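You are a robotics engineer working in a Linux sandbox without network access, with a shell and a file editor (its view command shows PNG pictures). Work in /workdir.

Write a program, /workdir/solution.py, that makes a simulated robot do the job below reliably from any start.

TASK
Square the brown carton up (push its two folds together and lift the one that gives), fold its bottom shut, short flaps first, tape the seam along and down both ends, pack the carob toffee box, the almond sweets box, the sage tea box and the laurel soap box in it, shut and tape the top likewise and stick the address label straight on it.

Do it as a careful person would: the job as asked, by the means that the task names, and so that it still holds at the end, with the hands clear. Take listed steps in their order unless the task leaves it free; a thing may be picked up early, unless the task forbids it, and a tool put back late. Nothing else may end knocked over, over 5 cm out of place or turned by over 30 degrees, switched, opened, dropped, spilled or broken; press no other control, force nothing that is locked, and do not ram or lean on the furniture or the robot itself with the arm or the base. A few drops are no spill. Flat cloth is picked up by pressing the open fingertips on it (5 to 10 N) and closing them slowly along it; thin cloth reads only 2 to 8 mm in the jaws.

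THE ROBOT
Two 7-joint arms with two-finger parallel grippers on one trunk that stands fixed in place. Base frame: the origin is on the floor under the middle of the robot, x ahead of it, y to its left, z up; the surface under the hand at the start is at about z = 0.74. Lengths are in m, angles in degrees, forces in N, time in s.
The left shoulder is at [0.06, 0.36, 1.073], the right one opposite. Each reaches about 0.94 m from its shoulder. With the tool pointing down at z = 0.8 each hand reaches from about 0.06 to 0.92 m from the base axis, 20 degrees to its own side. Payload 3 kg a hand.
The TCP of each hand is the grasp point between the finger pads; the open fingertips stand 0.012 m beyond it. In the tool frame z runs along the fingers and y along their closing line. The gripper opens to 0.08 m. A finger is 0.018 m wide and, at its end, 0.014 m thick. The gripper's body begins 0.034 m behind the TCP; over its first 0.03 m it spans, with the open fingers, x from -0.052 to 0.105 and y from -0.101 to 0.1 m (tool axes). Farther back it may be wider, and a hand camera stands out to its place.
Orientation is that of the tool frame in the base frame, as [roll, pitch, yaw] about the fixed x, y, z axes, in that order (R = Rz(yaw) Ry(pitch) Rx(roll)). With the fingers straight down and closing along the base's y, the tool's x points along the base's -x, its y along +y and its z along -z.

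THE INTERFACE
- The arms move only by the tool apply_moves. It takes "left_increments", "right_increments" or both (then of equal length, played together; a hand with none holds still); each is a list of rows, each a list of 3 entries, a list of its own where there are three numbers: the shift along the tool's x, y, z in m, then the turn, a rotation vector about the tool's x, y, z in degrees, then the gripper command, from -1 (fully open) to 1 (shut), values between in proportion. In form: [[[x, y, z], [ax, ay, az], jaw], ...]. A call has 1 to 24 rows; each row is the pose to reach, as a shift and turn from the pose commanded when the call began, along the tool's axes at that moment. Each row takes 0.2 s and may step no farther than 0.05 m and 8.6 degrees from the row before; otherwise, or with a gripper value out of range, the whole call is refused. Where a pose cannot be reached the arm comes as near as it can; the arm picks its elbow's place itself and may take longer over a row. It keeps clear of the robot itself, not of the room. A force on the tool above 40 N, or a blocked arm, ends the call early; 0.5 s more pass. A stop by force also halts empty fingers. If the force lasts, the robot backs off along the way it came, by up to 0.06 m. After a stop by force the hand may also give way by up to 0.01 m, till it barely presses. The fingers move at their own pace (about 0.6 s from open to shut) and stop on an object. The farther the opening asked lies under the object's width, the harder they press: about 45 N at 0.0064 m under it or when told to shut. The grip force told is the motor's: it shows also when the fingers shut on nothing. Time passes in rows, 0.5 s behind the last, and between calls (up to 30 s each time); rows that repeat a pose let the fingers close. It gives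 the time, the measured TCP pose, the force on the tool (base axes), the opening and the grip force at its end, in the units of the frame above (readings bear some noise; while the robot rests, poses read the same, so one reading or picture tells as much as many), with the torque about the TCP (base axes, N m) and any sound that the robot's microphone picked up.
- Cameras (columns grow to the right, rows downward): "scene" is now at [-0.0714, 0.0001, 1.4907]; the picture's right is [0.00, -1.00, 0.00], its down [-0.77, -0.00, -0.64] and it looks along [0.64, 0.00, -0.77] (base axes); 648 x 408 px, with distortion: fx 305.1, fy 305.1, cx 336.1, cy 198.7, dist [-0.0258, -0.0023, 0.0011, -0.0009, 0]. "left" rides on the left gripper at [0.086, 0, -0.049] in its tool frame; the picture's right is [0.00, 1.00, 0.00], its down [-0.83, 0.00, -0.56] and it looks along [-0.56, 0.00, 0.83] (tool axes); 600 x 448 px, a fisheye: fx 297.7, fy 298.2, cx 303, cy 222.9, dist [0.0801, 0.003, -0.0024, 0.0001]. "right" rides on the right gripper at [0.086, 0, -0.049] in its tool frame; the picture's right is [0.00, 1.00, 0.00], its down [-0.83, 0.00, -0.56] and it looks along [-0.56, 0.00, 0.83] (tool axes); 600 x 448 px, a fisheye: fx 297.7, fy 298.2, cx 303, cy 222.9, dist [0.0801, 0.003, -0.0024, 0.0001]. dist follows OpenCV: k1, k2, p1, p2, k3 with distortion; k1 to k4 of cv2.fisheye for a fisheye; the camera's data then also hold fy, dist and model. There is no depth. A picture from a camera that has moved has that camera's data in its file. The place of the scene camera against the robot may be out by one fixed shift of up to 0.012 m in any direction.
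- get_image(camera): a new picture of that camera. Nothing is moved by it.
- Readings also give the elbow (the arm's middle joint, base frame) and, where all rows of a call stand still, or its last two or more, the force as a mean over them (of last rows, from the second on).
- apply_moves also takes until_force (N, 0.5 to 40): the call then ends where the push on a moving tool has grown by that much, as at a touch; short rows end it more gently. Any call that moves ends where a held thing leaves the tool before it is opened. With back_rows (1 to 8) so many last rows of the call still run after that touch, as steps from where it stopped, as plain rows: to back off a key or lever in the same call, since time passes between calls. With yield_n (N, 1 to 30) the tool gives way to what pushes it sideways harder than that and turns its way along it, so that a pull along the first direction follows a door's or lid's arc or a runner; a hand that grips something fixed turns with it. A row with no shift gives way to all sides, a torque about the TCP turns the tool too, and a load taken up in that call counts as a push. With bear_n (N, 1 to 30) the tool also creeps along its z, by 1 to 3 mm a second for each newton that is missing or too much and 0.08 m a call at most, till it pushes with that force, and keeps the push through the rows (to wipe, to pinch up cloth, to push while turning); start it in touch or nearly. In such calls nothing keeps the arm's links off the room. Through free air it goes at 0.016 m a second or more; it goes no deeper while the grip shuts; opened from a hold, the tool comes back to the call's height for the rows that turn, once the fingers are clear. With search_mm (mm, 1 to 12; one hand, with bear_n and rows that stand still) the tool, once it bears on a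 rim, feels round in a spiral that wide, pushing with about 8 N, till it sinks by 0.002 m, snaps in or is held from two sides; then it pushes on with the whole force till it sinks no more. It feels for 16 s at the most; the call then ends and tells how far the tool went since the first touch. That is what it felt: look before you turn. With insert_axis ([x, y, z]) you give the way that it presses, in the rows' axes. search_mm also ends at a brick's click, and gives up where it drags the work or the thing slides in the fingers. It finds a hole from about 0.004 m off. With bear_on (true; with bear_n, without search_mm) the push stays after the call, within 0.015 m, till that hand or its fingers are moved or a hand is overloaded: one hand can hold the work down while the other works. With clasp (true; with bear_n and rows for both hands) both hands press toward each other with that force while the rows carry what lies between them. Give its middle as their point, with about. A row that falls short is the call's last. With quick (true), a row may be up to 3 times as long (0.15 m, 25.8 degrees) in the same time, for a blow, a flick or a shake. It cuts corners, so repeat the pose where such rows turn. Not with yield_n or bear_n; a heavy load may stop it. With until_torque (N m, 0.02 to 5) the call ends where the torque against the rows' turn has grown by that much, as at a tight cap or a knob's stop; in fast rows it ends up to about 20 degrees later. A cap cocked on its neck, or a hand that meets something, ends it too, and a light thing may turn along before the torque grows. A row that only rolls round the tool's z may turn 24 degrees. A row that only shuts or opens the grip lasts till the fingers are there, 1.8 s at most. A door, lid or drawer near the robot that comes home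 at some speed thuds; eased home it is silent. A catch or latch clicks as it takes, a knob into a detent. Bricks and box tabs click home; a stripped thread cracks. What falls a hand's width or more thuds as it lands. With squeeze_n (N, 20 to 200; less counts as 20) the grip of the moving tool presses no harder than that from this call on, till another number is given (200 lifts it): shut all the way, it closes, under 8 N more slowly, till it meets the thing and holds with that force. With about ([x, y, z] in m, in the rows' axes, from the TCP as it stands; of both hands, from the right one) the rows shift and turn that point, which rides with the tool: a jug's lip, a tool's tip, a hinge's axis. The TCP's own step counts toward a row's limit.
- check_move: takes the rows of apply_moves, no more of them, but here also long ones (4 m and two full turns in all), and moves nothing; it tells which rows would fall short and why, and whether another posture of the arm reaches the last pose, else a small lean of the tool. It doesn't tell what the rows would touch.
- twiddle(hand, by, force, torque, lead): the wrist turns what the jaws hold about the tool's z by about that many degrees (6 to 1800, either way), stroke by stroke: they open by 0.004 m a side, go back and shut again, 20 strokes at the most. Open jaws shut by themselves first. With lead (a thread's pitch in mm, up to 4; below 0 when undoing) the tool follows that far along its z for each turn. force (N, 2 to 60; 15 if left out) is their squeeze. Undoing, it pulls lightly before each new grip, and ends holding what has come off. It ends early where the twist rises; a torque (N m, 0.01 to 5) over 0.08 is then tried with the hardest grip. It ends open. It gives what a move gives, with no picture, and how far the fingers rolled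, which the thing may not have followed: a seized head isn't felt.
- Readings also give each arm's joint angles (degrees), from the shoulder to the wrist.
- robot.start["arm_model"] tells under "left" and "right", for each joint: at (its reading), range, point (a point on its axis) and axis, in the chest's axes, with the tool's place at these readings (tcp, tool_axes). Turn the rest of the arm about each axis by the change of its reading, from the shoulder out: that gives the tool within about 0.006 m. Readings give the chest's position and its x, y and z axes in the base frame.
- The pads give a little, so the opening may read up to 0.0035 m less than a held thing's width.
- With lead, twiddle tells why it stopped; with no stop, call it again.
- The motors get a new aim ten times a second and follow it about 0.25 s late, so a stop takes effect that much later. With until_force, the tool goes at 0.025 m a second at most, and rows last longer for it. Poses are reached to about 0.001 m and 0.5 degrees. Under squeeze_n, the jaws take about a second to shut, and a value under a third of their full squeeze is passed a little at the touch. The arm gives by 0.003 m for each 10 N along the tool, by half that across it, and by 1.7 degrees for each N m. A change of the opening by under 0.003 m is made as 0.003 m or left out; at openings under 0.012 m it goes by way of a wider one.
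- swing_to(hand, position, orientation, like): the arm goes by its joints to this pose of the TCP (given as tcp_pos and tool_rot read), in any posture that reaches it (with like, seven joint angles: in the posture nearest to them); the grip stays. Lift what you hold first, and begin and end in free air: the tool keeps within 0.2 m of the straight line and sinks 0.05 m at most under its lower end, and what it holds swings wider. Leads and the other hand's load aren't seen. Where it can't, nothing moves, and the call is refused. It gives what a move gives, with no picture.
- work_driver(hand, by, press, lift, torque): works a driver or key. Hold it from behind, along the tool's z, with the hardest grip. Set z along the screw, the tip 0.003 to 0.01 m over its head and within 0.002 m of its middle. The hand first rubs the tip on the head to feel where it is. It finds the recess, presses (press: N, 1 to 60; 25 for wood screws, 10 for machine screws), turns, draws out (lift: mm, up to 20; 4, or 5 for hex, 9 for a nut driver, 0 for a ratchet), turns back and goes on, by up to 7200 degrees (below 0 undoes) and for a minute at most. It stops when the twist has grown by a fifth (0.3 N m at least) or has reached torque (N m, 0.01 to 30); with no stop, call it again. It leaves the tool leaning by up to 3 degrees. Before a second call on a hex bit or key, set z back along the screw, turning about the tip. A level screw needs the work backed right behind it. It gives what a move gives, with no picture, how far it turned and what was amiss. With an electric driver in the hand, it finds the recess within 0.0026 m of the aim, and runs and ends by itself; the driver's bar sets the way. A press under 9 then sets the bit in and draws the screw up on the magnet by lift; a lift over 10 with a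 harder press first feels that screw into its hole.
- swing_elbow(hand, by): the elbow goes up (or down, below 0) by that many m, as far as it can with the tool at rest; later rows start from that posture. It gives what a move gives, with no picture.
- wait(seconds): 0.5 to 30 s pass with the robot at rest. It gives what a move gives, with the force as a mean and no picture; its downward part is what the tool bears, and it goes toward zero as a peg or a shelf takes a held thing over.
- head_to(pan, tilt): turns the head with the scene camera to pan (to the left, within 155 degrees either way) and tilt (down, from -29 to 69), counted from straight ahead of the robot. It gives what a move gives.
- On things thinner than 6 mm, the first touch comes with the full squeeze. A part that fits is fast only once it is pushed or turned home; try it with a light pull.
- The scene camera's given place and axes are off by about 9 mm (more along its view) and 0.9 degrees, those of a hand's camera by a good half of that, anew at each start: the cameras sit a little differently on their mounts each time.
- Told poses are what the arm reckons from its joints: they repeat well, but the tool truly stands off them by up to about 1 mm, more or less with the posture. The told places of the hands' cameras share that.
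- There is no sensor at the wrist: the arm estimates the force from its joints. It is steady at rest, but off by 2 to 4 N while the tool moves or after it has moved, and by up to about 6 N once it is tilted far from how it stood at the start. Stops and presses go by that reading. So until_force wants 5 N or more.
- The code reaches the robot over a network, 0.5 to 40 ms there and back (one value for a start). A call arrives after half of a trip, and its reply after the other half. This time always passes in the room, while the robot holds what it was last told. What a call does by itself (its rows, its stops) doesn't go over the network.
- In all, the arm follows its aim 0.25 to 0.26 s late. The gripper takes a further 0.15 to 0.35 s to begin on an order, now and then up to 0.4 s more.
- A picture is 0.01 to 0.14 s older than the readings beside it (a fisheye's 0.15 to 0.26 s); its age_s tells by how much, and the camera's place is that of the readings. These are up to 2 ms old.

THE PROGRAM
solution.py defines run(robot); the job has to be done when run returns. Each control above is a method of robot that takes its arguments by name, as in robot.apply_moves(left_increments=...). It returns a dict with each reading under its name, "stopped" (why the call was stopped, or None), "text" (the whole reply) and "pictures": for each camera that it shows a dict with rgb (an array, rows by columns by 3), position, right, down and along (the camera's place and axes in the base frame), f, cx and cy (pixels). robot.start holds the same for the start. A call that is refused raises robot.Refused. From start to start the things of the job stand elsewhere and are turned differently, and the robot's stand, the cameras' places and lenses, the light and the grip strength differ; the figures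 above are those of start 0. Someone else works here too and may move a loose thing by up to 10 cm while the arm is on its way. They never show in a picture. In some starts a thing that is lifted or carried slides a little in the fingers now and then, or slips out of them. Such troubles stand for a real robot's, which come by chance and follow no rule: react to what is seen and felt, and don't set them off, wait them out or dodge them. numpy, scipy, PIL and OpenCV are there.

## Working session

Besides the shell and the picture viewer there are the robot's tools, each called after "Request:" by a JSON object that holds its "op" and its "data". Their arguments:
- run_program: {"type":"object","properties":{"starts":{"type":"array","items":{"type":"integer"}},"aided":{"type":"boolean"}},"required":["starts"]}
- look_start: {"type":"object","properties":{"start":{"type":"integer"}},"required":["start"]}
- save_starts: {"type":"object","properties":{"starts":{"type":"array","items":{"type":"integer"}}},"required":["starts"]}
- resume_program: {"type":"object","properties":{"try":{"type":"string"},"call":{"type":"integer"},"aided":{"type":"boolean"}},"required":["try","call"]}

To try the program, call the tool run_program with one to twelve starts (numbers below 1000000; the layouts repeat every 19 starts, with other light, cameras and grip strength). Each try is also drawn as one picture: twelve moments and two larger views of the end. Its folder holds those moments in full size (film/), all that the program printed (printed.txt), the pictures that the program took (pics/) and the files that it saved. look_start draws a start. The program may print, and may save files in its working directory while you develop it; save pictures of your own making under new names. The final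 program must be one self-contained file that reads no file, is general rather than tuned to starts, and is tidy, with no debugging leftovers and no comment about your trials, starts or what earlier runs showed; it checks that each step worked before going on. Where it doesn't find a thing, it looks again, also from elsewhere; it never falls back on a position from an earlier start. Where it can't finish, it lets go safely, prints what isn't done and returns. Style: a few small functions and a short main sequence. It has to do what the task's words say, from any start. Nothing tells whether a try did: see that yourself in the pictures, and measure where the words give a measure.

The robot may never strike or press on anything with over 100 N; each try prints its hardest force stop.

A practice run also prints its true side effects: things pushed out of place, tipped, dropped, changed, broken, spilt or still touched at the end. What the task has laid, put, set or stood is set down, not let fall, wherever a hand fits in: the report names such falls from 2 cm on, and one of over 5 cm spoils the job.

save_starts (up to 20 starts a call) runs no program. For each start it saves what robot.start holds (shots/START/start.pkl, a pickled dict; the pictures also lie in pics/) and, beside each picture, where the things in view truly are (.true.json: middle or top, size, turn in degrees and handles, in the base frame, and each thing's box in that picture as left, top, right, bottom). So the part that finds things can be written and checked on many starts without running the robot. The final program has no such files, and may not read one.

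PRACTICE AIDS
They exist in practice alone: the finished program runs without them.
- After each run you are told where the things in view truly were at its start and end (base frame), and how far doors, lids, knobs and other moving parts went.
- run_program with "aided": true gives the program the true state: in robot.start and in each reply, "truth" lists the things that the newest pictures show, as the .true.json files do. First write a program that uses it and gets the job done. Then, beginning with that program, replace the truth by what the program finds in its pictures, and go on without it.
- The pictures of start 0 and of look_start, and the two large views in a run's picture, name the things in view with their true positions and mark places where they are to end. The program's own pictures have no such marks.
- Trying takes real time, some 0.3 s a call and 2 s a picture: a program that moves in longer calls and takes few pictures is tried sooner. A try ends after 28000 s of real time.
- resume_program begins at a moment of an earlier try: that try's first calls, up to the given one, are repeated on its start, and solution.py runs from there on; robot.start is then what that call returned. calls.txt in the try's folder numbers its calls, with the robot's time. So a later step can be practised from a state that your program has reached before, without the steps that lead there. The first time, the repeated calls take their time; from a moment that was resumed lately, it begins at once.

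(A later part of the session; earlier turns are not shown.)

```bash
cd /workdir && cat src/camera.py
```

```text
CAMERAS = (*HANDS, "scene")
HUES = [("table", 0, 0), ("grey", 0.15, 0.08), ("grey", 0.07, 0.2), ("grey", 0.2, -0.04), ("card", 0.36, -0.2), ("orange", 0.54, -0.62),
        ("red", 1.1, 0.02), ("red", 0.8, 0.03), ("carob toffee box", 0.57, -0.28), ("almond sweets box", 0.75, 0.25),
        ("laurel soap box", -0.27, 0.42), ("sage tea box", -0.1, -0.45)]


def nudge(values):
    return pose(values[:3], Rotation.from_rotvec(values[3:]).as_matrix())


class View:
    """A picture with its camera; colours are told by how they differ from the table's green."""

    def __init__(self, shot, camera, mount=np.eye(4)):
        axes = np.column_stack([shot["right"], shot["down"], shot["along"]])
        self.camera = camera
        self.told = pose(shot["position"], Rotation.from_matrix(axes).as_matrix())
        self.pose = self.told @ mount
        self.lens = np.array([[shot["f"], 0, shot["cx"]], [0, shot.get("fy", shot["f"]), shot["cy"]], [0, 0, 1]], float)
        self.dist = np.array(shot.get("dist", [0] * 5), float)
        self.model = cv2.fisheye if shot.get("model") == "fisheye" else cv2
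        self.rgb = cv2.GaussianBlur(np.asarray(shot["rgb"], np.float32), (0, 0), 0.6)
        logs = np.log(self.rgb + 8)
        hue = logs[..., ::2] - logs[..., 1:2]
        green = (hue.sum(-1) < -0.15) & (hue[..., 0] < 0.04) & (hue[..., 1] < 0.06)
        self.green = np.median(logs[green], 0) if green.any() else logs.mean((0, 1))
        self.light = (logs - self.green).min(-1)
        hue = hue - (self.green[::2] - self.green[1])
        self.kinds = np.argmin([np.hypot(hue[..., 0] - r, hue[..., 1] - b) for _, r, b in HUES], 0)
        self.card = self.outline(hue)

    def mask(self, *names):
        return np.array([name in names for name, _, _ in HUES], np.uint8)[self.kinds]

    def pixels(self, points):
        local = (np.asarray(points, float) - self.pose[:3, 3]) @ self.pose[:3, :3]
        local[..., 2] = np.maximum(local[..., 2], 0.45 * np.linalg.norm(local[..., :2], axis=-1))
        flat = self.model.projectPoints(local.reshape(-1, 1, 3), np.zeros(3), np.zeros(3), self.lens, self.dist)[0]
        return flat.reshape(*local.shape[:-1], 2).astype(np.float32)

    def rays(self, pixels):
        """Directions of pixels in the camera's axes."""
        flat = self.model.undistortPoints(np.asarray(pixels, float).reshape(-1, 1, 2), self.lens, self.dist).reshape(-1, 2)
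        rays = np.column_stack([flat, np.ones(len(flat))])
        return rays / np.linalg.norm(rays, axis=1, keepdims=True)

    def at_height(self, rays, z):
        """Where rays meet a level plane."""
        rays, eye = rays @ self.pose[:3, :3].T, self.pose[:3, 3]
        return eye + rays * ((z - eye[2]) / np.minimum(rays[:, 2:], -0.05))

    def sample(self, image, points):
        """Values of an image at points of the base frame; 0 where they are out of view."""
        px = np.atleast_3d(self.pixels(points).T).T
        return cv2.remap(image, px, None, cv2.INTER_NEAREST).reshape(np.shape(points)[:-1])

    def outline(self, hue):
        """Rays, finer than a pixel, along which the table meets card."""
        table = cv2.medianBlur(self.mask("table"), 3)
        rows, columns = np.nonzero(table > cv2.erode(table, np.ones((3, 3))))
        soft = cv2.GaussianBlur(table.astype(np.float32), (0, 0), 2)
        normal = np.column_stack([g[rows, columns] for g in np.gradient(soft)[::-1]])
        normal /= np.linalg.norm(normal, axis=1, keepdims=True) + 1e-9
        px = (np.column_stack([columns, rows])[:, None] + np.linspace(-5, 3, 17)[:, None] * normal[:, None]).astype(np.float32)[:30000]
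        others = np.exp(self.green + [[0.36, 0, -0.2], [0.15, 0, 0.08]]) - 8
        across = np.cross(*others).astype(np.float32)
        profile = cv2.remap(self.rgb @ across / (across @ (np.exp(self.green) - 8)), px, None, cv2.INTER_LINEAR)[:, 4:]
        level = profile[:, -2:].mean(1, keepdims=True)
        within = cv2.remap(hue, px[:, :4], None, cv2.INTER_LINEAR).mean(1)
        good = (np.hypot(*(within - [0.31, -0.15]).T) < 0.108) & (level[:, 0] > 0.4) & (profile[:, 0] < 0.3 * level[:, 0])
        share = np.clip(profile / np.maximum(level, 0.1), -0.2, 1.2).sum(1, keepdims=True)
        found = (px[:, -1] + normal[:30000] * (0.25 - 0.5 * share))[good]
        return self.rays(found[::1 + len(found) // 400]) if len(found) else np.zeros((0, 3))

    def blobs(self, mask, z):
        """Level pose, length and width of each whole patch of a mask, taken to lie at a height."""
        found = []
        for rim in cv2.findContours(mask, cv2.RETR_EXTERNAL, cv2.CHAIN_APPROX_NONE)[0]:
            if len(rim) < 20 or rim.min() < 2 or (rim.max(0) > np.array(mask.shape[::-1]) - 3).any():
                continue
            m = cv2.moments(cv2.convexHull((self.at_height(self.rays(rim), z)[:, :2] * 1000).astype(np.float32)))
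            if m["m00"] > 200:
                spreads, axes = np.linalg.eigh(np.array([[m["mu20"], m["mu11"]], [m["mu11"], m["mu02"]]]) / m["m00"])
                middle = np.array([m["m10"], m["m01"]]) / m["m00"] / 1000
                found.append((level(*middle, z, bearing(axes[:, 1])), *(0.004 * np.sqrt(np.abs(spreads[::-1])))))
        return found


def silhouette_misses(solids, eye, rays):
    """By how many pixels each ray passes outside a set of convex solids."""
    rays, misses = rays @ eye[:3, :3].T, []
    for corners in solids - eye[:3, 3]:
        flat = corners[:, :2] / np.maximum(-corners[:, 2:], 0.01)
        ring = corners[cv2.convexHull(flat.astype(np.float32), returnPoints=False)[:, 0]]
        normals = np.cross(ring, np.roll(ring, -1, 0))
        misses.append((rays @ (normals / np.linalg.norm(normals, axis=1, keepdims=True)).T).max(1))
    return 300 * np.min(misses, 0)


def fit(misses, guess, spread, scales=(12, 3, 1)):
    """Values near a guess that make most misses small."""
    values = np.array(guess, float)
    for scale in scales:
        for _ in range(5):
            now = misses(values)
            slopes = np.column_stack([(misses(values + 0.01 * s) - now) / 0.01 for s in np.diag(spread)])
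            weighted = slopes.T / (scale ** 2 + now ** 2) / 4
            values -= spread * np.linalg.solve(weighted @ slopes + np.eye(len(values)), weighted @ now + (values - guess) / spread)
    return values


ON_FLAPS, ON_END, ON_BOTTOM = 0.862, 0.844, 0.7875
BOTTOM_RIM, TOP_RIM = ON_FLAPS + HIGH / 2, ON_BOTTOM + HIGH / 2
CORNERS = np.array([[i, j, k] for i in (0, 1) for j in (0, 1) for k in (0, 1)])


def panels(T, square, upper=(0, 0, 0, 0), lower=0):
    """Corners of the carton's walls and flaps, about the middle of its tube; flaps count from the side -y on, leftward."""
    sides = np.array([0.2 * X, 0.15 * turn(Z, square) @ X])
    start, solids = -sides.sum(0) / 2, []
    for k, side in enumerate([*sides, *-sides]):
        along, half = unit(side), 0.0455 - 0.004 * (k % 2)
        out = np.array([along[1], -along[0], 0])
        solids.append(start - 0.001 * along - half * Z + CORNERS @ [side + 0.002 * along, CARD * out, 2 * half * Z])
        for up, angle in ((Z, np.radians(upper[k])), (-Z, np.radians(lower))):
            way, face = up * np.cos(angle) - out * np.sin(angle), out * np.cos(angle) + up * np.sin(angle)
            solids.append(start + 0.002 * along + half * up + CORNERS @ [side - 0.004 * along, CARD * face, (FLAP + 0.0015) * way])
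        start = start + side
    return np.array(solids) @ T[:3, :3].T + T[:3, 3]


def lying(x, y, yaw, square):
    """The carton's panels while it lies on a long wall, whose middle and heading are given."""
    middle = 0.075 * np.array([np.cos(np.radians(square)), 0, np.sin(np.radians(square))])
    return panels(level(x, y, TABLE + CARD, yaw) @ pose(middle, turn(X, 90)), square)


def standing(z, lower, x, y, yaw, square, *upper):
    """The carton's panels while its middle is at a height and its lower flaps are at an angle."""
    return panels(level(x, y, z, yaw), square, upper, lower)


def on_end(x, y, yaw):
    return panels(level(x, y, ON_END, yaw) @ pose([0, 0, 0], turn(Y, -90)), 90, (90,) * 4)
```

```bash
cd /workdir && cp solution.py tmp/final_094.py
```

```text
(no output)
```

Request:
{"op": "run_program", "data": {"starts": [62,63,64,65,66,67,68,69,70,71,72,73]}}

```text
start 62: the program ran to its end; ended at 1045 s after 653 calls; force stops 0; side effects: none; picture: runs/094_start62/film.png
truly, at the start (base frame, m): brown carton middle [0.362, -0.209, 0.742], turned -68.0 degrees; carob toffee box middle [0.306, 0.054, 0.756], turned 44.0 degrees; brown carton inside top [0.326, -0.223, 0.818], turned -68.0 degrees; almond sweets box middle [0.49, 0.23, 0.758], turned 71.0 degrees; sage tea box middle [0.429, -0.015, 0.76], turned 95.0 degrees; laurel soap box middle [0.456, 0.093, 0.755], turned 122.0 degrees; address label middle [0.593, 0.069, 0.815], turned -79.0 degrees; brown carton back top flap middle [0.496, -0.316, 0.751], turned to 0.0 degrees (shut 90.0, open 0.0); brown carton back wall middle [0.419, -0.348, 0.751], turned to 178.0 degrees (shut 90.0, open 0.0); label feeder middle [0.619, 0.074, 0.777], turned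 -79.0 degrees; brown carton front top flap middle [0.44, -0.177, 0.742], turned to 0.0 degrees (shut 90.0, open 0.0); brown carton back bottom flap middle [0.341, -0.379, 0.751], turned to 0.0 degrees (shut 90.0, open 0.0); brown carton left top flap middle [0.427, -0.155, 0.748], turned to 0.0 degrees (shut 90.0, open 0.0); brown carton left wall middle [0.353, -0.185, 0.748], turned to 2.0 degrees (shut 90.0, open 0.0); brown carton front bottom flap middle [0.285, -0.24, 0.742], turned to 0.0 degrees (shut 90.0, open 0.0); brown carton left bottom flap middle [0.279, -0.215, 0.748], turned to 0.0 degrees (shut 90.0, open 0.0)
truly, at the end (base frame, m): brown carton middle [0.412, -0.092, 0.787], turned 37.0 degrees; address label middle [0.488, -0.179, 0.835], turned 126.0 degrees; brown carton right top flap middle [0.513, -0.115, 0.829], turned to 89.9 degrees (shut 90.0, open 0.0); brown carton front top flap middle [0.435, -0.122, 0.833], turned to 90.3 degrees (shut 90.0, open 0.0); label feeder middle [0.619, 0.074, 0.777], turned -79.0 degrees; red tape gun middle [0.463, -0.529, 0.769], turned 7.0 degrees; brown carton right wall middle [0.542, -0.091, 0.787], turned to 87.6 degrees (shut 90.0, open 0.0); brown carton back top flap middle [0.486, -0.181, 0.833], turned to 90.3 degrees (shut 90.0, open 0.0); brown carton left top flap middle [0.408, -0.188, 0.829], turned to 89.9 degrees (shut 90.0, open 0.0); brown carton back wall middle [0.509, -0.211, 0.787], turned to 92.4 degrees (shut 90.0, open 0.0)
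truly, parts that move: brown carton back top flap turns from 90 (shut) to 0 (open) degrees: 0 at the start, -63.9 to 90.3 on the way, 90.3 at the end; brown carton back wall turns from 90 (shut) to 0 (open) degrees: 178 at the start, 46.3 to 178 on the way, 92.4 at the end; brown carton front top flap turns from 90 (shut) to 0 (open) degrees: 0 at the start, -64.9 to 90.3 on the way, 90.3 at the end; brown carton back bottom flap turns from 90 (shut) to 0 (open) degrees: 0 at the start, -45.6 to 90.3 on the way, 90 at the end; brown carton left top flap turns from 90 (shut) to 0 (open) degrees: 0 at the start, 0 to 90.7 on the way, 89.9 at the end; brown carton left wall turns from 90 (shut) to 0 (open) degrees: 2 at the start, 2 to 133.7 on the way, 87.6 at the end; brown carton front bottom flap turns from 90 (shut) to 0 (open) degrees: 0 at the start, -44.7 to 90.3 on the way, 90 at the end; brown carton left bottom flap turns from 90 (shut) to 0 (open) degrees: 0 at the start, -0.4 to 107.7 on the way, 89.7 at the end

start 63: the program ran to its end; ended at 1055 s after 657 calls; force stops 1, the hardest at 43 N; side effects: none; picture: runs/094_start63/film.png
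truly, at the start (base frame, m): brown carton middle [0.59, -0.213, 0.742], turned -79.0 degrees; carob toffee box middle [0.449, 0.021, 0.756], turned -71.0 degrees; brown carton inside top [0.551, -0.221, 0.818], turned -79.0 degrees; almond sweets box middle [0.53, 0.2, 0.758], turned -133.0 degrees; sage tea box middle [0.613, -0.042, 0.76], turned 147.0 degrees; laurel soap box middle [0.554, 0.068, 0.755], turned -16.0 degrees; address label middle [0.75, -0.03, 0.815], turned -81.0 degrees; brown carton back bottom flap middle [0.536, -0.376, 0.751], turned to 0.0 degrees (shut 90.0, open 0.0); brown carton left bottom flap middle [0.507, -0.204, 0.748], turned to 0.0 degrees (shut 90.0, open 0.0); brown carton front bottom flap middle [0.507, -0.229, 0.742], turned to 0.0 degrees (shut 90.0, open 0.0); brown carton back wall middle [0.618, -0.36, 0.751], turned to 178.0 degrees (shut 90.0, open 0.0); brown carton left wall middle [0.585, -0.189, 0.748], turned to 2.0 degrees (shut 90.0, open 0.0); brown carton back top flap middle [0.701, -0.344, 0.751], turned to 0.0 degrees (shut 90.0, open 0.0); brown carton left top flap middle [0.664, -0.173, 0.748], turned to 0.0 degrees (shut 90.0, open 0.0); brown carton front top flap middle [0.672, -0.197, 0.742], turned to 0.0 degrees (shut 90.0, open 0.0); label feeder middle [0.775, -0.026, 0.777], turned -81.0 degrees
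truly, at the end (base frame, m): brown carton middle [0.479, -0.16, 0.787], turned 24.0 degrees; address label middle [0.504, -0.193, 0.835], turned 115.0 degrees; brown carton back top flap middle [0.531, -0.263, 0.833], turned to 90.2 degrees (shut 90.0, open 0.0); brown carton left top flap middle [0.454, -0.254, 0.829], turned to 89.9 degrees (shut 90.0, open 0.0); brown carton back wall middle [0.547, -0.298, 0.787], turned to 92.4 degrees (shut 90.0, open 0.0); red tape gun middle [0.613, -0.627, 0.769], turned -13.0 degrees; brown carton left wall middle [0.42, -0.271, 0.787], turned to 87.6 degrees (shut 90.0, open 0.0); brown carton front top flap middle [0.494, -0.195, 0.833], turned to 90.3 degrees (shut 90.0, open 0.0); brown carton right top flap middle [0.571, -0.205, 0.829], turned to 89.9 degrees (shut 90.0, open 0.0)
truly, parts that move: brown carton back bottom flap turns from 90 (shut) to 0 (open) degrees: 0 at the start, -45.9 to 90.3 on the way, 90 at the end; brown carton left bottom flap turns from 90 (shut) to 0 (open) degrees: 0 at the start, -0.5 to 108.8 on the way, 89.7 at the end; brown carton front bottom flap turns from 90 (shut) to 0 (open) degrees: 0 at the start, -44.6 to 90.3 on the way, 90 at the end; brown carton back wall turns from 90 (shut) to 0 (open) degrees: 178 at the start, 45.5 to 178 on the way, 92.4 at the end; brown carton left wall turns from 90 (shut) to 0 (open) degrees: 2 at the start, 2 to 134.5 on the way, 87.6 at the end; brown carton back top flap turns from 90 (shut) to 0 (open) degrees: 0 at the start, -71.3 to 90.3 on the way, 90.2 at the end; brown carton left top flap turns from 90 (shut) to 0 (open) degrees: 0 at the start, 0 to 92.1 on the way, 89.9 at the end; brown carton front top flap turns from 90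 (shut) to 0 (open) degrees: 0 at the start, -70.7 to 90.3 on the way, 90.3 at the end
a move was stopped (stopped in row 7 (right hand): the force on the tool passed its limit at 43 N (the readings are from after the stop); the commanded pose is now the measured one)

start 64: the program ran to its end; ended at 1003 s after 639 calls; force stops 0; side effects: none; picture: runs/094_start64/film.png
truly, at the start (base frame, m): carob toffee box middle [0.38, 0.117, 0.756], turned -91.0 degrees; brown carton inside top [0.588, -0.158, 0.818], turned 177.0 degrees; almond sweets box middle [0.371, 0.218, 0.758], turned -93.0 degrees; sage tea box middle [0.556, 0.21, 0.76], turned 173.0 degrees; laurel soap box middle [0.469, 0.004, 0.755], turned -49.0 degrees; address label middle [0.635, 0.08, 0.815], turned -90.0 degrees; label feeder middle [0.661, 0.08, 0.777], turned -90.0 degrees; brown carton left top flap middle [0.607, -0.278, 0.748], turned to 0.0 degrees (shut 90.0, open 0.0); brown carton front top flap middle [0.582, -0.281, 0.742], turned to 0.0 degrees (shut 90.0, open 0.0); brown carton back top flap middle [0.432, -0.273, 0.751], turned to 0.0 degrees (shut 90.0, open 0.0); brown carton left wall middle [0.611, -0.199, 0.748], turned to 2.0 degrees (shut 90.0, open 0.0); brown carton back wall middle [0.436, -0.189, 0.751], turned to 178.0 degrees (shut 90.0, open 0.0); red tape gun middle [0.544, -0.556, 0.769], turned 10.0 degrees; brown carton left bottom flap middle [0.615, -0.119, 0.748], turned to 0.0 degrees (shut 90.0, open 0.0); brown carton front bottom flap middle [0.591, -0.114, 0.742], turned to 0.0 degrees (shut 90.0, open 0.0); brown carton back bottom flap middle [0.441, -0.106, 0.751], turned to 0.0 degrees (shut 90.0, open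 0.0)
truly, at the end (base frame, m): brown carton middle [0.415, -0.09, 0.787], turned 34.0 degrees; address label middle [0.483, -0.182, 0.835], turned 123.0 degrees; brown carton right top flap middle [0.515, -0.117, 0.829], turned to 89.9 degrees (shut 90.0, open 0.0); brown carton front top flap middle [0.437, -0.121, 0.833], turned to 90.3 degrees (shut 90.0, open 0.0); brown carton right wall middle [0.546, -0.095, 0.787], turned to 87.5 degrees (shut 90.0, open 0.0); label feeder middle [0.661, 0.08, 0.777], turned -90.0 degrees; brown carton back top flap middle [0.485, -0.182, 0.833], turned to 90.3 degrees (shut 90.0, open 0.0); red tape gun middle [0.549, -0.552, 0.769], turned 11.0 degrees; brown carton left top flap middle [0.407, -0.186, 0.829], turned to 89.9 degrees (shut 90.0, open 0.0); brown carton back wall middle [0.507, -0.214, 0.787], turned to 92.5 degrees (shut 90.0, open 0.0)
truly, parts that move: brown carton left top flap turns from 90 (shut) to 0 (open) degrees: 0 at the start, 0 to 93.2 on the way, 89.9 at the end; brown carton front top flap turns from 90 (shut) to 0 (open) degrees: 0 at the start, -65.3 to 90.3 on the way, 90.3 at the end; brown carton back top flap turns from 90 (shut) to 0 (open) degrees: 0 at the start, -70.6 to 90.3 on the way, 90.3 at the end; brown carton left wall turns from 90 (shut) to 0 (open) degrees: 2 at the start, 2 to 133.6 on the way, 87.5 at the end; brown carton back wall turns from 90 (shut) to 0 (open) degrees: 178 at the start, 46.4 to 178 on the way, 92.5 at the end; brown carton left bottom flap turns from 90 (shut) to 0 (open) degrees: 0 at the start, -0.3 to 107.7 on the way, 89.7 at the end; brown carton front bottom flap turns from 90 (shut) to 0 (open) degrees: 0 at the start, -45.1 to 90.3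 on the way, 90 at the end; brown carton back bottom flap turns from 90 (shut) to 0 (open) degrees: 0 at the start, -45.9 to 90.3 on the way, 90 at the end

start 65: the program ran to its end; ended at 194 s after 99 calls; force stops 0; side effects: none; picture: runs/094_start65/film.png
truly, at the start (base frame, m): brown carton middle [0.485, -0.14, 0.742], turned -119.0 degrees; carob toffee box middle [0.36, 0.062, 0.756], turned -75.0 degrees; brown carton inside top [0.451, -0.121, 0.818], turned -119.0 degrees; almond sweets box middle [0.424, 0.171, 0.758], turned 0.0 degrees; sage tea box middle [0.429, 0.303, 0.76], turned -130.0 degrees; laurel soap box middle [0.499, 0.069, 0.755], turned -133.0 degrees; address label middle [0.605, 0.061, 0.815], turned -87.0 degrees; brown carton back top flap middle [0.485, -0.312, 0.751], turned to 0.0 degrees (shut 90.0, open 0.0); label feeder middle [0.631, 0.063, 0.777], turned -87.0 degrees; brown carton front top flap middle [0.558, -0.181, 0.742], turned to 0.0 degrees (shut 90.0, open 0.0); brown carton left top flap middle [0.567, -0.157, 0.748], turned to 0.0 degrees (shut 90.0, open 0.0); brown carton back wall middle [0.412, -0.271, 0.751], turned to 178.0 degrees (shut 90.0, open 0.0); red tape gun middle [0.54, -0.532, 0.769], turned -4.0 degrees; brown carton left wall middle [0.497, -0.118, 0.748], turned to 2.0 degrees (shut 90.0, open 0.0); brown carton back bottom flap middle [0.339, -0.23, 0.751], turned to 0.0 degrees (shut 90.0, open 0.0); leaflet middle [0.81, -0.104, 0.873], turned -91.0 degrees
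truly, at the end (base frame, m): brown carton middle [0.485, -0.14, 0.742], turned -119.0 degrees; carob toffee box middle [0.561, 0.259, 0.756], turned 0.0 degrees; brown carton inside top [0.451, -0.121, 0.818], turned -119.0 degrees; almond sweets box middle [0.424, 0.171, 0.758], turned 0.0 degrees; sage tea box middle [0.429, 0.303, 0.76], turned -130.0 degrees; laurel soap box middle [0.499, 0.069, 0.755], turned -133.0 degrees; address label middle [0.605, 0.061, 0.815], turned -87.0 degrees; red tape gun middle [0.54, -0.532, 0.769], turned -4.0 degrees
truly, parts that move: brown carton back top flap turns from 90 (shut) to 0 (open) degrees: 0 at the start, 0 to 0 on the way, 0 at the end; brown carton front top flap turns from 90 (shut) to 0 (open) degrees: 0 at the start, 0 to 0 on the way, 0 at the end; brown carton left top flap turns from 90 (shut) to 0 (open) degrees: 0 at the start, 0 to 0 on the way, 0 at the end; brown carton back wall turns from 90 (shut) to 0 (open) degrees: 178 at the start, 178 to 178 on the way, 178 at the end; brown carton left wall turns from 90 (shut) to 0 (open) degrees: 2 at the start, 2 to 2 on the way, 2 at the end; brown carton back bottom flap turns from 90 (shut) to 0 (open) degrees: 0 at the start, 0 to 0 on the way, 0 at the end; brown carton front bottom flap turns from 90 (shut) to 0 (open) degrees: 0 at the start, 0 to 0 on the way, 0 at the end; brown carton left bottom flap turns from 90 (shut) to 0 (open) degrees: 0 at the start, 0 to 0 on the way, 0 at the end
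there is no room to push the laurel soap box free
there is no room to push the laurel soap box free
there is no room to push the laurel soap box free
there is no room to push the laurel soap box free
Not done: lay out, square up, splay, fold short flaps, fold long flaps, tape, return gun, turn over, splay, pack, recentre, fold short flaps, fold long flaps, tape, stow gun, stick label, inspect label

start 66: the program ran to its end; ended at 240 s after 139 calls; force stops 0; side effects: none; picture: runs/094_start66/film.png
truly, at the start (base frame, m): brown carton middle [0.385, -0.112, 0.742], turned -72.0 degrees; carob toffee box middle [0.375, 0.104, 0.756], turned 130.0 degrees; brown carton inside top [0.348, -0.124, 0.818], turned -72.0 degrees; almond sweets box middle [0.346, 0.261, 0.758], turned -72.0 degrees; sage tea box middle [0.552, 0.095, 0.76], turned 80.0 degrees; laurel soap box middle [0.452, 0.247, 0.755], turned 108.0 degrees; address label middle [0.586, 0.231, 0.815], turned -101.0 degrees; label feeder middle [0.612, 0.226, 0.777], turned -101.0 degrees; brown carton back top flap middle [0.512, -0.227, 0.751], turned to 0.0 degrees (shut 90.0, open 0.0); brown carton back wall middle [0.433, -0.254, 0.751], turned to 178.0 degrees (shut 90.0, open 0.0); brown carton front top flap middle [0.465, -0.085, 0.742], turned to 0.0 degrees (shut 90.0, open 0.0); brown carton left top flap middle [0.453, -0.063, 0.748], turned to 0.0 degrees (shut 90.0, open 0.0); leaflet middle [0.817, -0.207, 0.873], turned -88.0 degrees; red tape gun middle [0.498, -0.414, 0.769], turned 27.0 degrees; brown carton left wall middle [0.377, -0.088, 0.748], turned to 2.0 degrees (shut 90.0, open 0.0); brown carton back bottom flap middle [0.353, -0.28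, 0.751], turned to 0.0 degrees (shut 90.0, open 0.0)
truly, at the end (base frame, m): carob toffee box middle [0.46, 0.381, 0.756], turned -180.0 degrees; brown carton inside top [0.348, -0.124, 0.818], turned -72.0 degrees; almond sweets box middle [0.346, 0.261, 0.758], turned -72.0 degrees; sage tea box middle [0.6, 0.42, 0.76], turned 0.0 degrees; laurel soap box middle [0.452, 0.247, 0.755], turned 108.0 degrees; address label middle [0.586, 0.231, 0.815], turned -101.0 degrees; red tape gun middle [0.498, -0.414, 0.769], turned 27.0 degrees; label feeder middle [0.612, 0.226, 0.777], turned -101.0 degrees
truly, parts that move: brown carton back top flap turns from 90 (shut) to 0 (open) degrees: 0 at the start, 0 to 0 on the way, 0 at the end; brown carton back wall turns from 90 (shut) to 0 (open) degrees: 178 at the start, 178 to 178 on the way, 178 at the end; brown carton front top flap turns from 90 (shut) to 0 (open) degrees: 0 at the start, 0 to 0 on the way, 0 at the end; brown carton left top flap turns from 90 (shut) to 0 (open) degrees: 0 at the start, 0 to 0 on the way, 0 at the end; brown carton left wall turns from 90 (shut) to 0 (open) degrees: 2 at the start, 2 to 2 on the way, 2 at the end; brown carton back bottom flap turns from 90 (shut) to 0 (open) degrees: 0 at the start, 0 to 0 on the way, 0 at the end; brown carton left bottom flap turns from 90 (shut) to 0 (open) degrees: 0 at the start, 0 to 0 on the way, 0 at the end; brown carton front bottom flap turns from 90 (shut) to 0 (open) degrees: 0 at the start, 0 to 0 on the way, 0 at the end
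the hands do not get to the almond sweets box
a move was stopped (fell short)
a move was stopped (fell short)
a move was stopped (fell short)
Not done: lay out, square up, splay, fold short flaps, fold long flaps, tape, return gun, turn over, splay, pack, recentre, fold short flaps, fold long flaps, tape, stow gun, stick label, inspect label

start 67: the program ran to its end; ended at 239 s after 148 calls; force stops 0; side effects: none; picture: runs/094_start67/film.png
truly, at the start (base frame, m): brown carton middle [0.416, -0.182, 0.742], turned -20.0 degrees; carob toffee box middle [0.502, 0.068, 0.756], turned -11.0 degrees; brown carton inside top [0.403, -0.219, 0.818], turned -20.0 degrees; almond sweets box middle [0.393, 0.173, 0.758], turned -2.0 degrees; sage tea box middle [0.381, 0.027, 0.76], turned -57.0 degrees; laurel soap box middle [0.513, 0.165, 0.755], turned 71.0 degrees; address label middle [0.631, 0.047, 0.815], turned -74.0 degrees; brown carton back bottom flap middle [0.528, -0.313, 0.751], turned to 0.0 degrees (shut 90.0, open 0.0); brown carton back wall middle [0.557, -0.234, 0.751], turned to 178.0 degrees (shut 90.0, open 0.0); red tape gun middle [0.479, -0.516, 0.769], turned -4.0 degrees; brown carton front bottom flap middle [0.387, -0.261, 0.742], turned to 0.0 degrees (shut 90.0, open 0.0); brown carton back top flap middle [0.586, -0.156, 0.751], turned to 0.0 degrees (shut 90.0, open 0.0); brown carton right top flap middle [0.608, -0.168, 0.744], turned to -0.0 degrees (shut 90.0, open 0.0); brown carton left bottom flap middle [0.365, -0.248, 0.748], turned to 0.0 degrees (shut 90.0, open 0.0); label feeder middle [0.656, 0.055, 0.777], turned -74.0 degrees; brown carton left wall middle [0.393, -0.173, 0.748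], turned to 2.0 degrees (shut 90.0, open 0.0)
truly, at the end (base frame, m): brown carton middle [0.416, -0.182, 0.742], turned -20.0 degrees; carob toffee box middle [0.498, 0.097, 0.756], turned -11.0 degrees; brown carton inside top [0.403, -0.219, 0.818], turned -20.0 degrees; almond sweets box middle [0.598, 0.28, 0.758], turned 0.0 degrees; sage tea box middle [0.46, 0.3, 0.76], turned 0.0 degrees; laurel soap box middle [0.513, 0.165, 0.755], turned 71.0 degrees; address label middle [0.631, 0.047, 0.815], turned -74.0 degrees
truly, parts that move: brown carton back bottom flap turns from 90 (shut) to 0 (open) degrees: 0 at the start, 0 to 0 on the way, 0 at the end; brown carton back wall turns from 90 (shut) to 0 (open) degrees: 178 at the start, 178 to 178 on the way, 178 at the end; brown carton front bottom flap turns from 90 (shut) to 0 (open) degrees: 0 at the start, 0 to 0 on the way, 0 at the end; brown carton back top flap turns from 90 (shut) to 0 (open) degrees: 0 at the start, 0 to 0 on the way, 0 at the end; brown carton right top flap turns from 90 (shut) to 0 (open) degrees: -0 at the start, -0 to -0 on the way, -0 at the end; brown carton left bottom flap turns from 90 (shut) to 0 (open) degrees: 0 at the start, 0 to 0 on the way, 0 at the end; brown carton left wall turns from 90 (shut) to 0 (open) degrees: 2 at the start, 2 to 2 on the way, 2 at the end; brown carton front top flap turns from 90 (shut) to 0 (open) degrees: 0 at the start, 0 to 0 on the way, 0 at the end
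a move was stopped (stopped in row 3 (left hand): the held thing left the tool; the commanded pose is now the measured one)
the arms find no way to their next place
the arms find no way to their next place
the arms find no way to their next place
Not done: lay out, square up, splay, fold short flaps, fold long flaps, tape, return gun, turn over, splay, pack, recentre, fold short flaps, fold long flaps, tape, stow gun, stick label, inspect label

start 68: the program ran to its end; ended at 1122 s after 704 calls; force stops 0; side effects: none; picture: runs/094_start68/film.png
truly, at the start (base frame, m): brown carton middle [0.361, -0.209, 0.742], turned -4.0 degrees; carob toffee box middle [0.318, 0.047, 0.756], turned 163.0 degrees; brown carton inside top [0.359, -0.248, 0.818], turned -4.0 degrees; almond sweets box middle [0.304, 0.174, 0.758], turned 144.0 degrees; sage tea box middle [0.423, -0.002, 0.76], turned -170.0 degrees; laurel soap box middle [0.412, 0.171, 0.755], turned -77.0 degrees; address label middle [0.59, 0.021, 0.815], turned -82.0 degrees; label feeder middle [0.616, 0.024, 0.777], turned -82.0 degrees; brown carton back bottom flap middle [0.505, -0.303, 0.751], turned to 0.0 degrees (shut 90.0, open 0.0); brown carton back top flap middle [0.517, -0.136, 0.751], turned to 0.0 degrees (shut 90.0, open 0.0); brown carton back wall middle [0.511, -0.219, 0.751], turned to 178.0 degrees (shut 90.0, open 0.0); brown carton front bottom flap middle [0.355, -0.292, 0.742], turned to 0.0 degrees (shut 90.0, open 0.0); brown carton left bottom flap middle [0.331, -0.287, 0.748], turned to 0.0 degrees (shut 90.0, open 0.0); brown carton front top flap middle [0.367, -0.125, 0.742], turned to 0.0 degrees (shut 90.0, open 0.0); brown carton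 left top flap middle [0.342, -0.127, 0.748], turned to 0.0 degrees (shut 90.0, open 0.0); red tape gun middle [0.439, -0.521, 0.769], turned 3.0 degrees
truly, at the end (base frame, m): brown carton middle [0.416, -0.13, 0.787], turned 37.0 degrees; address label middle [0.483, -0.224, 0.835], turned 127.0 degrees; red tape gun middle [0.444, -0.523, 0.769], turned 5.0 degrees; brown carton back top flap middle [0.49, -0.219, 0.833], turned to 90.3 degrees (shut 90.0, open 0.0); brown carton left top flap middle [0.413, -0.227, 0.829], turned to 89.9 degrees (shut 90.0, open 0.0); brown carton back wall middle [0.513, -0.25, 0.787], turned to 92.5 degrees (shut 90.0, open 0.0); label feeder middle [0.616, 0.024, 0.777], turned -82.0 degrees; brown carton left wall middle [0.383, -0.251, 0.787], turned to 87.5 degrees (shut 90.0, open 0.0)
truly, parts that move: brown carton back bottom flap turns from 90 (shut) to 0 (open) degrees: 0 at the start, -45.3 to 90.3 on the way, 90 at the end; brown carton back top flap turns from 90 (shut) to 0 (open) degrees: 0 at the start, -67.5 to 90.3 on the way, 90.3 at the end; brown carton back wall turns from 90 (shut) to 0 (open) degrees: 178 at the start, 46.3 to 178 on the way, 92.5 at the end; brown carton front bottom flap turns from 90 (shut) to 0 (open) degrees: 0 at the start, -45 to 90.3 on the way, 90 at the end; brown carton left bottom flap turns from 90 (shut) to 0 (open) degrees: 0 at the start, -0.1 to 105.7 on the way, 89.7 at the end; brown carton front top flap turns from 90 (shut) to 0 (open) degrees: 0 at the start, -67.5 to 90.3 on the way, 90.2 at the end; brown carton left top flap turns from 90 (shut) to 0 (open) degrees: 0 at the start, 0 to 93.6 on the way, 89.9 at the end; brown carton left wall turns from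 90 (shut) to 0 (open) degrees: 2 at the start, 2 to 133.7 on the way, 87.5 at the end
a move was stopped (fell short)
the almond sweets box is not in the hand

start 69: the program ran to its end; ended at 212 s after 129 calls; force stops 0; side effects: none; picture: runs/094_start69/film.png
truly, at the start (base frame, m): brown carton middle [0.587, -0.189, 0.742], turned -70.0 degrees; carob toffee box middle [0.486, 0.011, 0.756], turned -21.0 degrees; brown carton inside top [0.55, -0.202, 0.818], turned -70.0 degrees; almond sweets box middle [0.39, 0.108, 0.758], turned 156.0 degrees; sage tea box middle [0.546, 0.126, 0.76], turned 172.0 degrees; laurel soap box middle [0.657, 0.19, 0.755], turned -46.0 degrees; address label middle [0.684, 0.038, 0.815], turned -104.0 degrees; brown carton left bottom flap middle [0.503, -0.192, 0.748], turned to 0.0 degrees (shut 90.0, open 0.0); brown carton front bottom flap middle [0.508, -0.217, 0.742], turned to 0.0 degrees (shut 90.0, open 0.0); brown carton back bottom flap middle [0.559, -0.359, 0.751], turned to 0.0 degrees (shut 90.0, open 0.0); brown carton left wall middle [0.579, -0.166, 0.748], turned to 2.0 degrees (shut 90.0, open 0.0); brown carton back wall middle [0.638, -0.33, 0.751], turned to 178.0 degrees (shut 90.0, open 0.0); label feeder middle [0.71, 0.032, 0.777], turned -104.0 degrees; brown carton left top flap middle [0.654, -0.139, 0.748], turned to 0.0 degrees (shut 90.0, open 0.0); brown carton front top flap middle [0.666, -0.161, 0.742], turned to 0.0 degrees (shut 90.0, open 0.0); brown carton back top flap middle [0.716, -0.302, 0.751], turned to 0.0 degrees (shut 90.0, open 0.0)
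truly, at the end (base frame, m): brown carton middle [0.587, -0.189, 0.742], turned -70.0 degrees; carob toffee box middle [0.46, 0.362, 0.756], turned 1.0 degrees; brown carton inside top [0.55, -0.202, 0.818], turned -70.0 degrees; almond sweets box middle [0.46, 0.241, 0.758], turned 0.0 degrees; sage tea box middle [0.546, 0.126, 0.76], turned 172.0 degrees; laurel soap box middle [0.657, 0.19, 0.755], turned -46.0 degrees; address label middle [0.684, 0.038, 0.815], turned -104.0 degrees; red tape gun middle [0.637, -0.582, 0.769], turned -11.0 degrees; brown carton back bottom flap middle [0.559, -0.359, 0.751], turned to 0.0 degrees (shut 90.0, open 0.0)
truly, parts that move: brown carton left bottom flap turns from 90 (shut) to 0 (open) degrees: 0 at the start, 0 to 0 on the way, 0 at the end; brown carton front bottom flap turns from 90 (shut) to 0 (open) degrees: 0 at the start, 0 to 0 on the way, 0 at the end; brown carton back bottom flap turns from 90 (shut) to 0 (open) degrees: 0 at the start, 0 to 0 on the way, 0 at the end; brown carton left wall turns from 90 (shut) to 0 (open) degrees: 2 at the start, 2 to 2 on the way, 2 at the end; brown carton back wall turns from 90 (shut) to 0 (open) degrees: 178 at the start, 178 to 178 on the way, 178 at the end; brown carton left top flap turns from 90 (shut) to 0 (open) degrees: 0 at the start, 0 to 0 on the way, 0 at the end; brown carton front top flap turns from 90 (shut) to 0 (open) degrees: 0 at the start, 0 to 0 on the way, 0 at the end; brown carton back top flap turns from 90 (shut) to 0 (open) degrees: 0 at the start, 0 to 0 on the way, 0 at the end
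a move was stopped (stopped in row 5 (left hand): the held thing left the tool; the commanded pose is now the measured one)
a move was stopped (stopped in row 5 (left hand): the held thing left the tool; the commanded pose is now the measured one)
a move was stopped (stopped in row 5 (left hand): the held thing left the tool; the commanded pose is now the measured one)
a move was stopped (stopped in row 5 (left hand): the held thing left the tool; the commanded pose is now the measured one)
Not done: lay out, square up, splay, fold short flaps, fold long flaps, tape, return gun, turn over, splay, pack, recentre, fold short flaps, fold long flaps, tape, stow gun, stick label, inspect label

start 70: the program ran to its end; ended at 792 s after 488 calls; force stops 0; side effects: none; picture: runs/094_start70/film.png
truly, at the start (base frame, m): brown carton middle [0.445, -0.181, 0.742], turned -68.0 degrees; carob toffee box middle [0.333, 0.019, 0.756], turned -92.0 degrees; brown carton inside top [0.408, -0.196, 0.818], turned -68.0 degrees; almond sweets box middle [0.386, 0.112, 0.758], turned -11.0 degrees; sage tea box middle [0.476, 0.089, 0.76], turned -80.0 degrees; laurel soap box middle [0.479, 0.218, 0.755], turned 46.0 degrees; address label middle [0.599, 0.181, 0.815], turned -89.0 degrees; label feeder middle [0.625, 0.182, 0.777], turned -89.0 degrees; brown carton left wall middle [0.436, -0.158, 0.748], turned to 2.0 degrees (shut 90.0, open 0.0); brown carton left top flap middle [0.51, -0.128, 0.748], turned to 0.0 degrees (shut 90.0, open 0.0); brown carton front top flap middle [0.523, -0.149, 0.742], turned to 0.0 degrees (shut 90.0, open 0.0); brown carton back wall middle [0.501, -0.32, 0.751], turned to 178.0 degrees (shut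 90.0, open 0.0); brown carton left bottom flap middle [0.361, -0.188, 0.748], turned to 0.0 degrees (shut 90.0, open 0.0); brown carton front bottom flap middle [0.367, -0.212, 0.742], turned to 0.0 degrees (shut 90.0, open 0.0); brown carton back top flap middle [0.579, -0.288, 0.751], turned to 0.0 degrees (shut 90.0, open 0.0); brown carton back bottom flap middle [0.424, -0.351, 0.751], turned to 0.0 degrees (shut 90.0, open 0.0)
truly, at the end (base frame, m): brown carton middle [0.383, -0.166, 0.787], turned 43.0 degrees; carob toffee box middle [0.412, -0.25, 0.763], turned -137.0 degrees; brown carton inside top [0.436, -0.222, 0.748], turned 43.0 degrees; almond sweets box middle [0.408, -0.249, 0.797], turned -137.0 degrees; sage tea box middle [0.471, -0.193, 0.767], turned 43.0 degrees; laurel soap box middle [0.479, 0.218, 0.755], turned 46.0 degrees; address label middle [0.599, 0.181, 0.815], turned -89.0 degrees; brown carton back top flap middle [0.512, -0.294, 0.86], turned to -45.8 degrees (shut 90.0, open 0.0); brown carton left top flap middle [0.365, -0.289, 0.867], turned to 1.3 degrees (shut 90.0, open 0.0); red tape gun middle [0.557, -0.543, 0.769], turned 2.0 degrees; brown carton back wall middle [0.493, -0.274, 0.787], turned to 92.5 degrees (shut 90.0, open 0.0); brown carton left wall middle [0.364, -0.289, 0.787], turned to 87.5 degrees (shut 90.0, open 0.0)
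truly, parts that move: brown carton left wall turns from 90 (shut) to 0 (open) degrees: 2 at the start, 2 to 133.7 on the way, 87.5 at the end; brown carton left top flap turns from 90 (shut) to 0 (open) degrees: 0 at the start, 0 to 1.3 on the way, 1.3 at the end; brown carton front top flap turns from 90 (shut) to 0 (open) degrees: 0 at the start, -59.3 to 1.6 on the way, -45.1 at the end; brown carton back wall turns from 90 (shut) to 0 (open) degrees: 178 at the start, 46.3 to 178 on the way, 92.5 at the end; brown carton left bottom flap turns from 90 (shut) to 0 (open) degrees: 0 at the start, -0.4 to 107.3 on the way, 89.8 at the end; brown carton front bottom flap turns from 90 (shut) to 0 (open) degrees: 0 at the start, -44.8 to 90.3 on the way, 90.1 at the end; brown carton back top flap turns from 90 (shut) to 0 (open) degrees: 0 at the start, -63.9 to 6.7 on the way, -45.8 at the end; brown carton back bottom flap turns from 90 (shut) to 0 (open) degrees: 0 at the start, -45.1 to 90.3 on the way, 90.1 at the end
the carob toffee box is not in the hand
there is no room to push the laurel soap box free
there is no room to push the laurel soap box free
there is no room to push the laurel soap box free
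there is no room to push the laurel soap box free
Not done: pack, recentre, fold short flaps, fold long flaps, tape, stow gun, stick label, inspect label

start 71: the program ran to its end; ended at 763 s after 510 calls; force stops 1, the hardest at 40 N; side effects: pp toffee on the floor; pp toffee was dropped, not set down; picture: runs/094_start71/film.png
truly, at the start (base frame, m): brown carton middle [0.35, -0.18, 0.742], turned -91.0 degrees; carob toffee box middle [0.302, -0.003, 0.756], turned 175.0 degrees; brown carton inside top [0.31, -0.179, 0.818], turned -91.0 degrees; almond sweets box middle [0.3, 0.11, 0.758], turned 141.0 degrees; sage tea box middle [0.419, -0.008, 0.76], turned -133.0 degrees; laurel soap box middle [0.436, 0.149, 0.755], turned -95.0 degrees; address label middle [0.547, 0.091, 0.815], turned -108.0 degrees; leaflet middle [0.674, -0.242, 0.873], turned -102.0 degrees; label feeder middle [0.571, 0.083, 0.777], turned -108.0 degrees; brown carton back top flap middle [0.433, -0.33, 0.751], turned to 0.0 degrees (shut 90.0, open 0.0); brown carton front top flap middle [0.434, -0.18, 0.742], turned to 0.0 degrees (shut 90.0, open 0.0); brown carton left top flap middle [0.43, -0.155, 0.748], turned to 0.0 degrees (shut 90.0, open 0.0); brown carton back wall middle [0.349, -0.329, 0.751], turned to 178.0 degrees (shut 90.0, open 0.0); brown carton left wall middle [0.35, -0.154, 0.748], turned to 2.0 degrees (shut 90.0, open 0.0); red tape gun middle [0.473, -0.645, 0.769], turned 10.0 degrees; brown carton back bottom flap middle [0.265, -0.329, 0.751], turned to 0.0 degrees (shut 90.0, open 0.0)
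truly, at the end (base frame, m): brown carton middle [0.291, -0.059, 0.787], turned 58.0 degrees; brown carton inside top [0.357, -0.099, 0.748], turned 58.0 degrees; almond sweets box middle [0.36, 0.301, 0.758], turned 0.0 degrees; sage tea box middle [0.318, 0.18, 0.76], turned 180.0 degrees; laurel soap box middle [0.436, 0.149, 0.755], turned -95.0 degrees; address label middle [0.547, 0.091, 0.815], turned -108.0 degrees; red tape gun middle [0.476, -0.643, 0.769], turned 12.0 degrees
truly, parts that move: brown carton back top flap turns from 90 (shut) to 0 (open) degrees: 0 at the start, -46 to 6.6 on the way, -46 at the end; brown carton front top flap turns from 90 (shut) to 0 (open) degrees: 0 at the start, -45.8 to 2.3 on the way, -45.8 at the end; brown carton left top flap turns from 90 (shut) to 0 (open) degrees: 0 at the start, 0 to 1 on the way, 1 at the end; brown carton back wall turns from 90 (shut) to 0 (open) degrees: 178 at the start, 45.7 to 178 on the way, 92.5 at the end; brown carton left wall turns from 90 (shut) to 0 (open) degrees: 2 at the start, 2 to 134.3 on the way, 87.5 at the end; brown carton back bottom flap turns from 90 (shut) to 0 (open) degrees: 0 at the start, -45.7 to 90.3 on the way, 90.2 at the end; brown carton left bottom flap turns from 90 (shut) to 0 (open) degrees: 0 at the start, -0.4 to 108.4 on the way, 89.9 at the end; brown carton front bottom flap turns from 90 (shut) to 0 (open) degrees: 0 at the start, -45.1 to 90.3 on the way, 90.2 at the end
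a move was stopped (stopped in row 1 (left hand): the force on the tool passed its limit at 40 N (the readings are from after the stop); the commanded pose is now the measured one)
the carob toffee box is nowhere to be seen
the carob toffee box is nowhere to be seen
the carob toffee box is nowhere to be seen
Not done: pack, recentre, fold short flaps, fold long flaps, tape, stow gun, stick label, inspect label

start 72: the program ran to its end; ended at 991 s after 627 calls; force stops 0; side effects: none; picture: runs/094_start72/film.png
truly, at the start (base frame, m): brown carton middle [0.39, -0.27, 0.742], turned -105.0 degrees; carob toffee box middle [0.43, 0.043, 0.756], turned 35.0 degrees; brown carton inside top [0.351, -0.26, 0.818], turned -105.0 degrees; almond sweets box middle [0.3, 0.066, 0.758], turned -98.0 degrees; sage tea box middle [0.474, 0.188, 0.76], turned -8.0 degrees; laurel soap box middle [0.409, -0.061, 0.755], turned 44.0 degrees; address label middle [0.586, -0.063, 0.815], turned -90.0 degrees; brown carton back top flap middle [0.432, -0.437, 0.751], turned to 0.0 degrees (shut 90.0, open 0.0); brown carton back wall middle [0.351, -0.415, 0.751], turned to 178.0 degrees (shut 90.0, open 0.0); red tape gun middle [0.525, -0.621, 0.769], turned 22.0 degrees; brown carton front top flap middle [0.47, -0.292, 0.742], turned to 0.0 degrees (shut 90.0, open 0.0); brown carton left top flap middle [0.473, -0.267, 0.748], turned to 0.0 degrees (shut 90.0, open 0.0); label feeder middle [0.612, -0.063, 0.777], turned -90.0 degrees; brown carton back bottom flap middle [0.27, -0.393, 0.751], turned to 0.0 degrees (shut 90.0, open 0.0); brown carton left wall middle [0.396, -0.246, 0.748], turned to 2.0 degrees (shut 90.0, open 0.0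); brown carton front bottom flap middle [0.309, -0.248, 0.742], turned to 0.0 degrees (shut 90.0, open 0.0)
truly, at the end (base frame, m): brown carton middle [0.411, -0.217, 0.787], turned 37.0 degrees; address label middle [0.439, -0.252, 0.835], turned 127.0 degrees; brown carton back top flap middle [0.485, -0.305, 0.833], turned to 90.2 degrees (shut 90.0, open 0.0); brown carton left top flap middle [0.407, -0.313, 0.829], turned to 89.9 degrees (shut 90.0, open 0.0); brown carton right top flap middle [0.511, -0.239, 0.829], turned to 89.9 degrees (shut 90.0, open 0.0); label feeder middle [0.612, -0.063, 0.777], turned -90.0 degrees; brown carton front top flap middle [0.434, -0.247, 0.833], turned to 90.3 degrees (shut 90.0, open 0.0); red tape gun middle [0.527, -0.621, 0.769], turned 22.0 degrees; brown carton back wall middle [0.508, -0.336, 0.787], turned to 92.5 degrees (shut 90.0, open 0.0); brown carton right wall middle [0.541, -0.215, 0.787], turned to 87.5 degrees (shut 90.0, open 0.0); brown carton left wall middle [0.378, -0.337, 0.787], turned to 87.5 degrees (shut 90.0, open 0.0)
truly, parts that move: brown carton back top flap turns from 90 (shut) to 0 (open) degrees: 0 at the start, -75.5 to 90.3 on the way, 90.2 at the end; brown carton back wall turns from 90 (shut) to 0 (open) degrees: 178 at the start, 46 to 178 on the way, 92.5 at the end; brown carton front top flap turns from 90 (shut) to 0 (open) degrees: 0 at the start, -68.7 to 90.3 on the way, 90.3 at the end; brown carton left top flap turns from 90 (shut) to 0 (open) degrees: 0 at the start, -1.2 to 91.8 on the way, 89.9 at the end; brown carton back bottom flap turns from 90 (shut) to 0 (open) degrees: 0 at the start, -45 to 90.3 on the way, 90 at the end; brown carton left wall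 turns from 90 (shut) to 0 (open) degrees: 2 at the start, 2 to 134 on the way, 87.5 at the end; brown carton front bottom flap turns from 90 (shut) to 0 (open) degrees: 0 at the start, -44.8 to 90.3 on the way, 90 at the end; brown carton left bottom flap turns from 90 (shut) to 0 (open) degrees: 0 at the start, -0.2 to 105.5 on the way, 89.7 at the end

start 73: the program ran to its end; ended at 1060 s after 684 calls; force stops 0; side effects: none; picture: runs/094_start73/film.png
truly, at the start (base frame, m): brown carton middle [0.42, -0.182, 0.742], turned 21.0 degrees; carob toffee box middle [0.34, 0.122, 0.756], turned -115.0 degrees; brown carton inside top [0.434, -0.219, 0.818], turned 21.0 degrees; almond sweets box middle [0.371, 0.275, 0.758], turned -60.0 degrees; sage tea box middle [0.534, 0.132, 0.76], turned -4.0 degrees; laurel soap box middle [0.437, 0.084, 0.755], turned 119.0 degrees; address label middle [0.493, 0.287, 0.815], turned -57.0 degrees; label feeder middle [0.515, 0.301, 0.777], turned -57.0 degrees; brown carton back bottom flap middle [0.59, -0.207, 0.751], turned to 0.0 degrees (shut 90.0, open 0.0); brown carton back wall middle [0.56, -0.128, 0.751], turned to 178.0 degrees (shut 90.0, open 0.0); brown carton front bottom flap middle [0.45, -0.26, 0.742], turned to 0.0 degrees (shut 90.0, open 0.0); brown carton left bottom flap middle [0.425, -0.266, 0.748], turned to 0.0 degrees (shut 90.0, open 0.0); leaflet middle [0.766, -0.085, 0.873], turned -72.0 degrees; brown carton right top flap middle [0.554, -0.045, 0.744], turned to -0.0 degrees (shut 90.0, open 0.0); brown carton back top flap middle [0.53, -0.05, 0.751], turned to 0.0 degrees (shut 90.0, open 0.0); brown carton left wall middle [0.396, -0.191, 0.748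], turned to 2.0 degrees (shut 90.0, open 0.0)
truly, at the end (base frame, m): brown carton middle [0.37, -0.119, 0.787], turned 48.0 degrees; address label middle [0.459, -0.198, 0.836], turned 137.0 degrees; label feeder middle [0.515, 0.301, 0.777], turned -57.0 degrees; red tape gun middle [0.605, -0.467, 0.769], turned -7.0 degrees; brown carton left top flap middle [0.386, -0.215, 0.829], turned to 89.9 degrees (shut 90.0, open 0.0); brown carton back top flap middle [0.46, -0.192, 0.833], turned to 90.2 degrees (shut 90.0, open 0.0)
truly, parts that move: brown carton back bottom flap turns from 90 (shut) to 0 (open) degrees: 0 at the start, -45 to 90.3 on the way, 90 at the end; brown carton back wall turns from 90 (shut) to 0 (open) degrees: 178 at the start, 46.9 to 178 on the way, 92.4 at the end; brown carton front bottom flap turns from 90 (shut) to 0 (open) degrees: 0 at the start, -45.3 to 90.3 on the way, 90 at the end; brown carton left bottom flap turns from 90 (shut) to 0 (open) degrees: 0 at the start, 0 to 106.8 on the way, 89.7 at the end; brown carton right top flap turns from 90 (shut) to 0 (open) degrees: -0 at the start, -0.1 to 90.1 on the way, 89.9 at the end; brown carton back top flap turns from 90 (shut) to 0 (open) degrees: 0 at the start, -67 to 90.3 on the way, 90.2 at the end; brown carton left wall turns from 90 (shut) to 0 (open) degrees: 2 at the start, 2 to 133.1 on the way, 87.6 at the end; brown carton front top flap turns from 90 (shut) to 0 (open) degrees: 0 at the start, -71.9 to 90.3 on the way, 90.2 at the end
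the sage tea box is not in the hand
```

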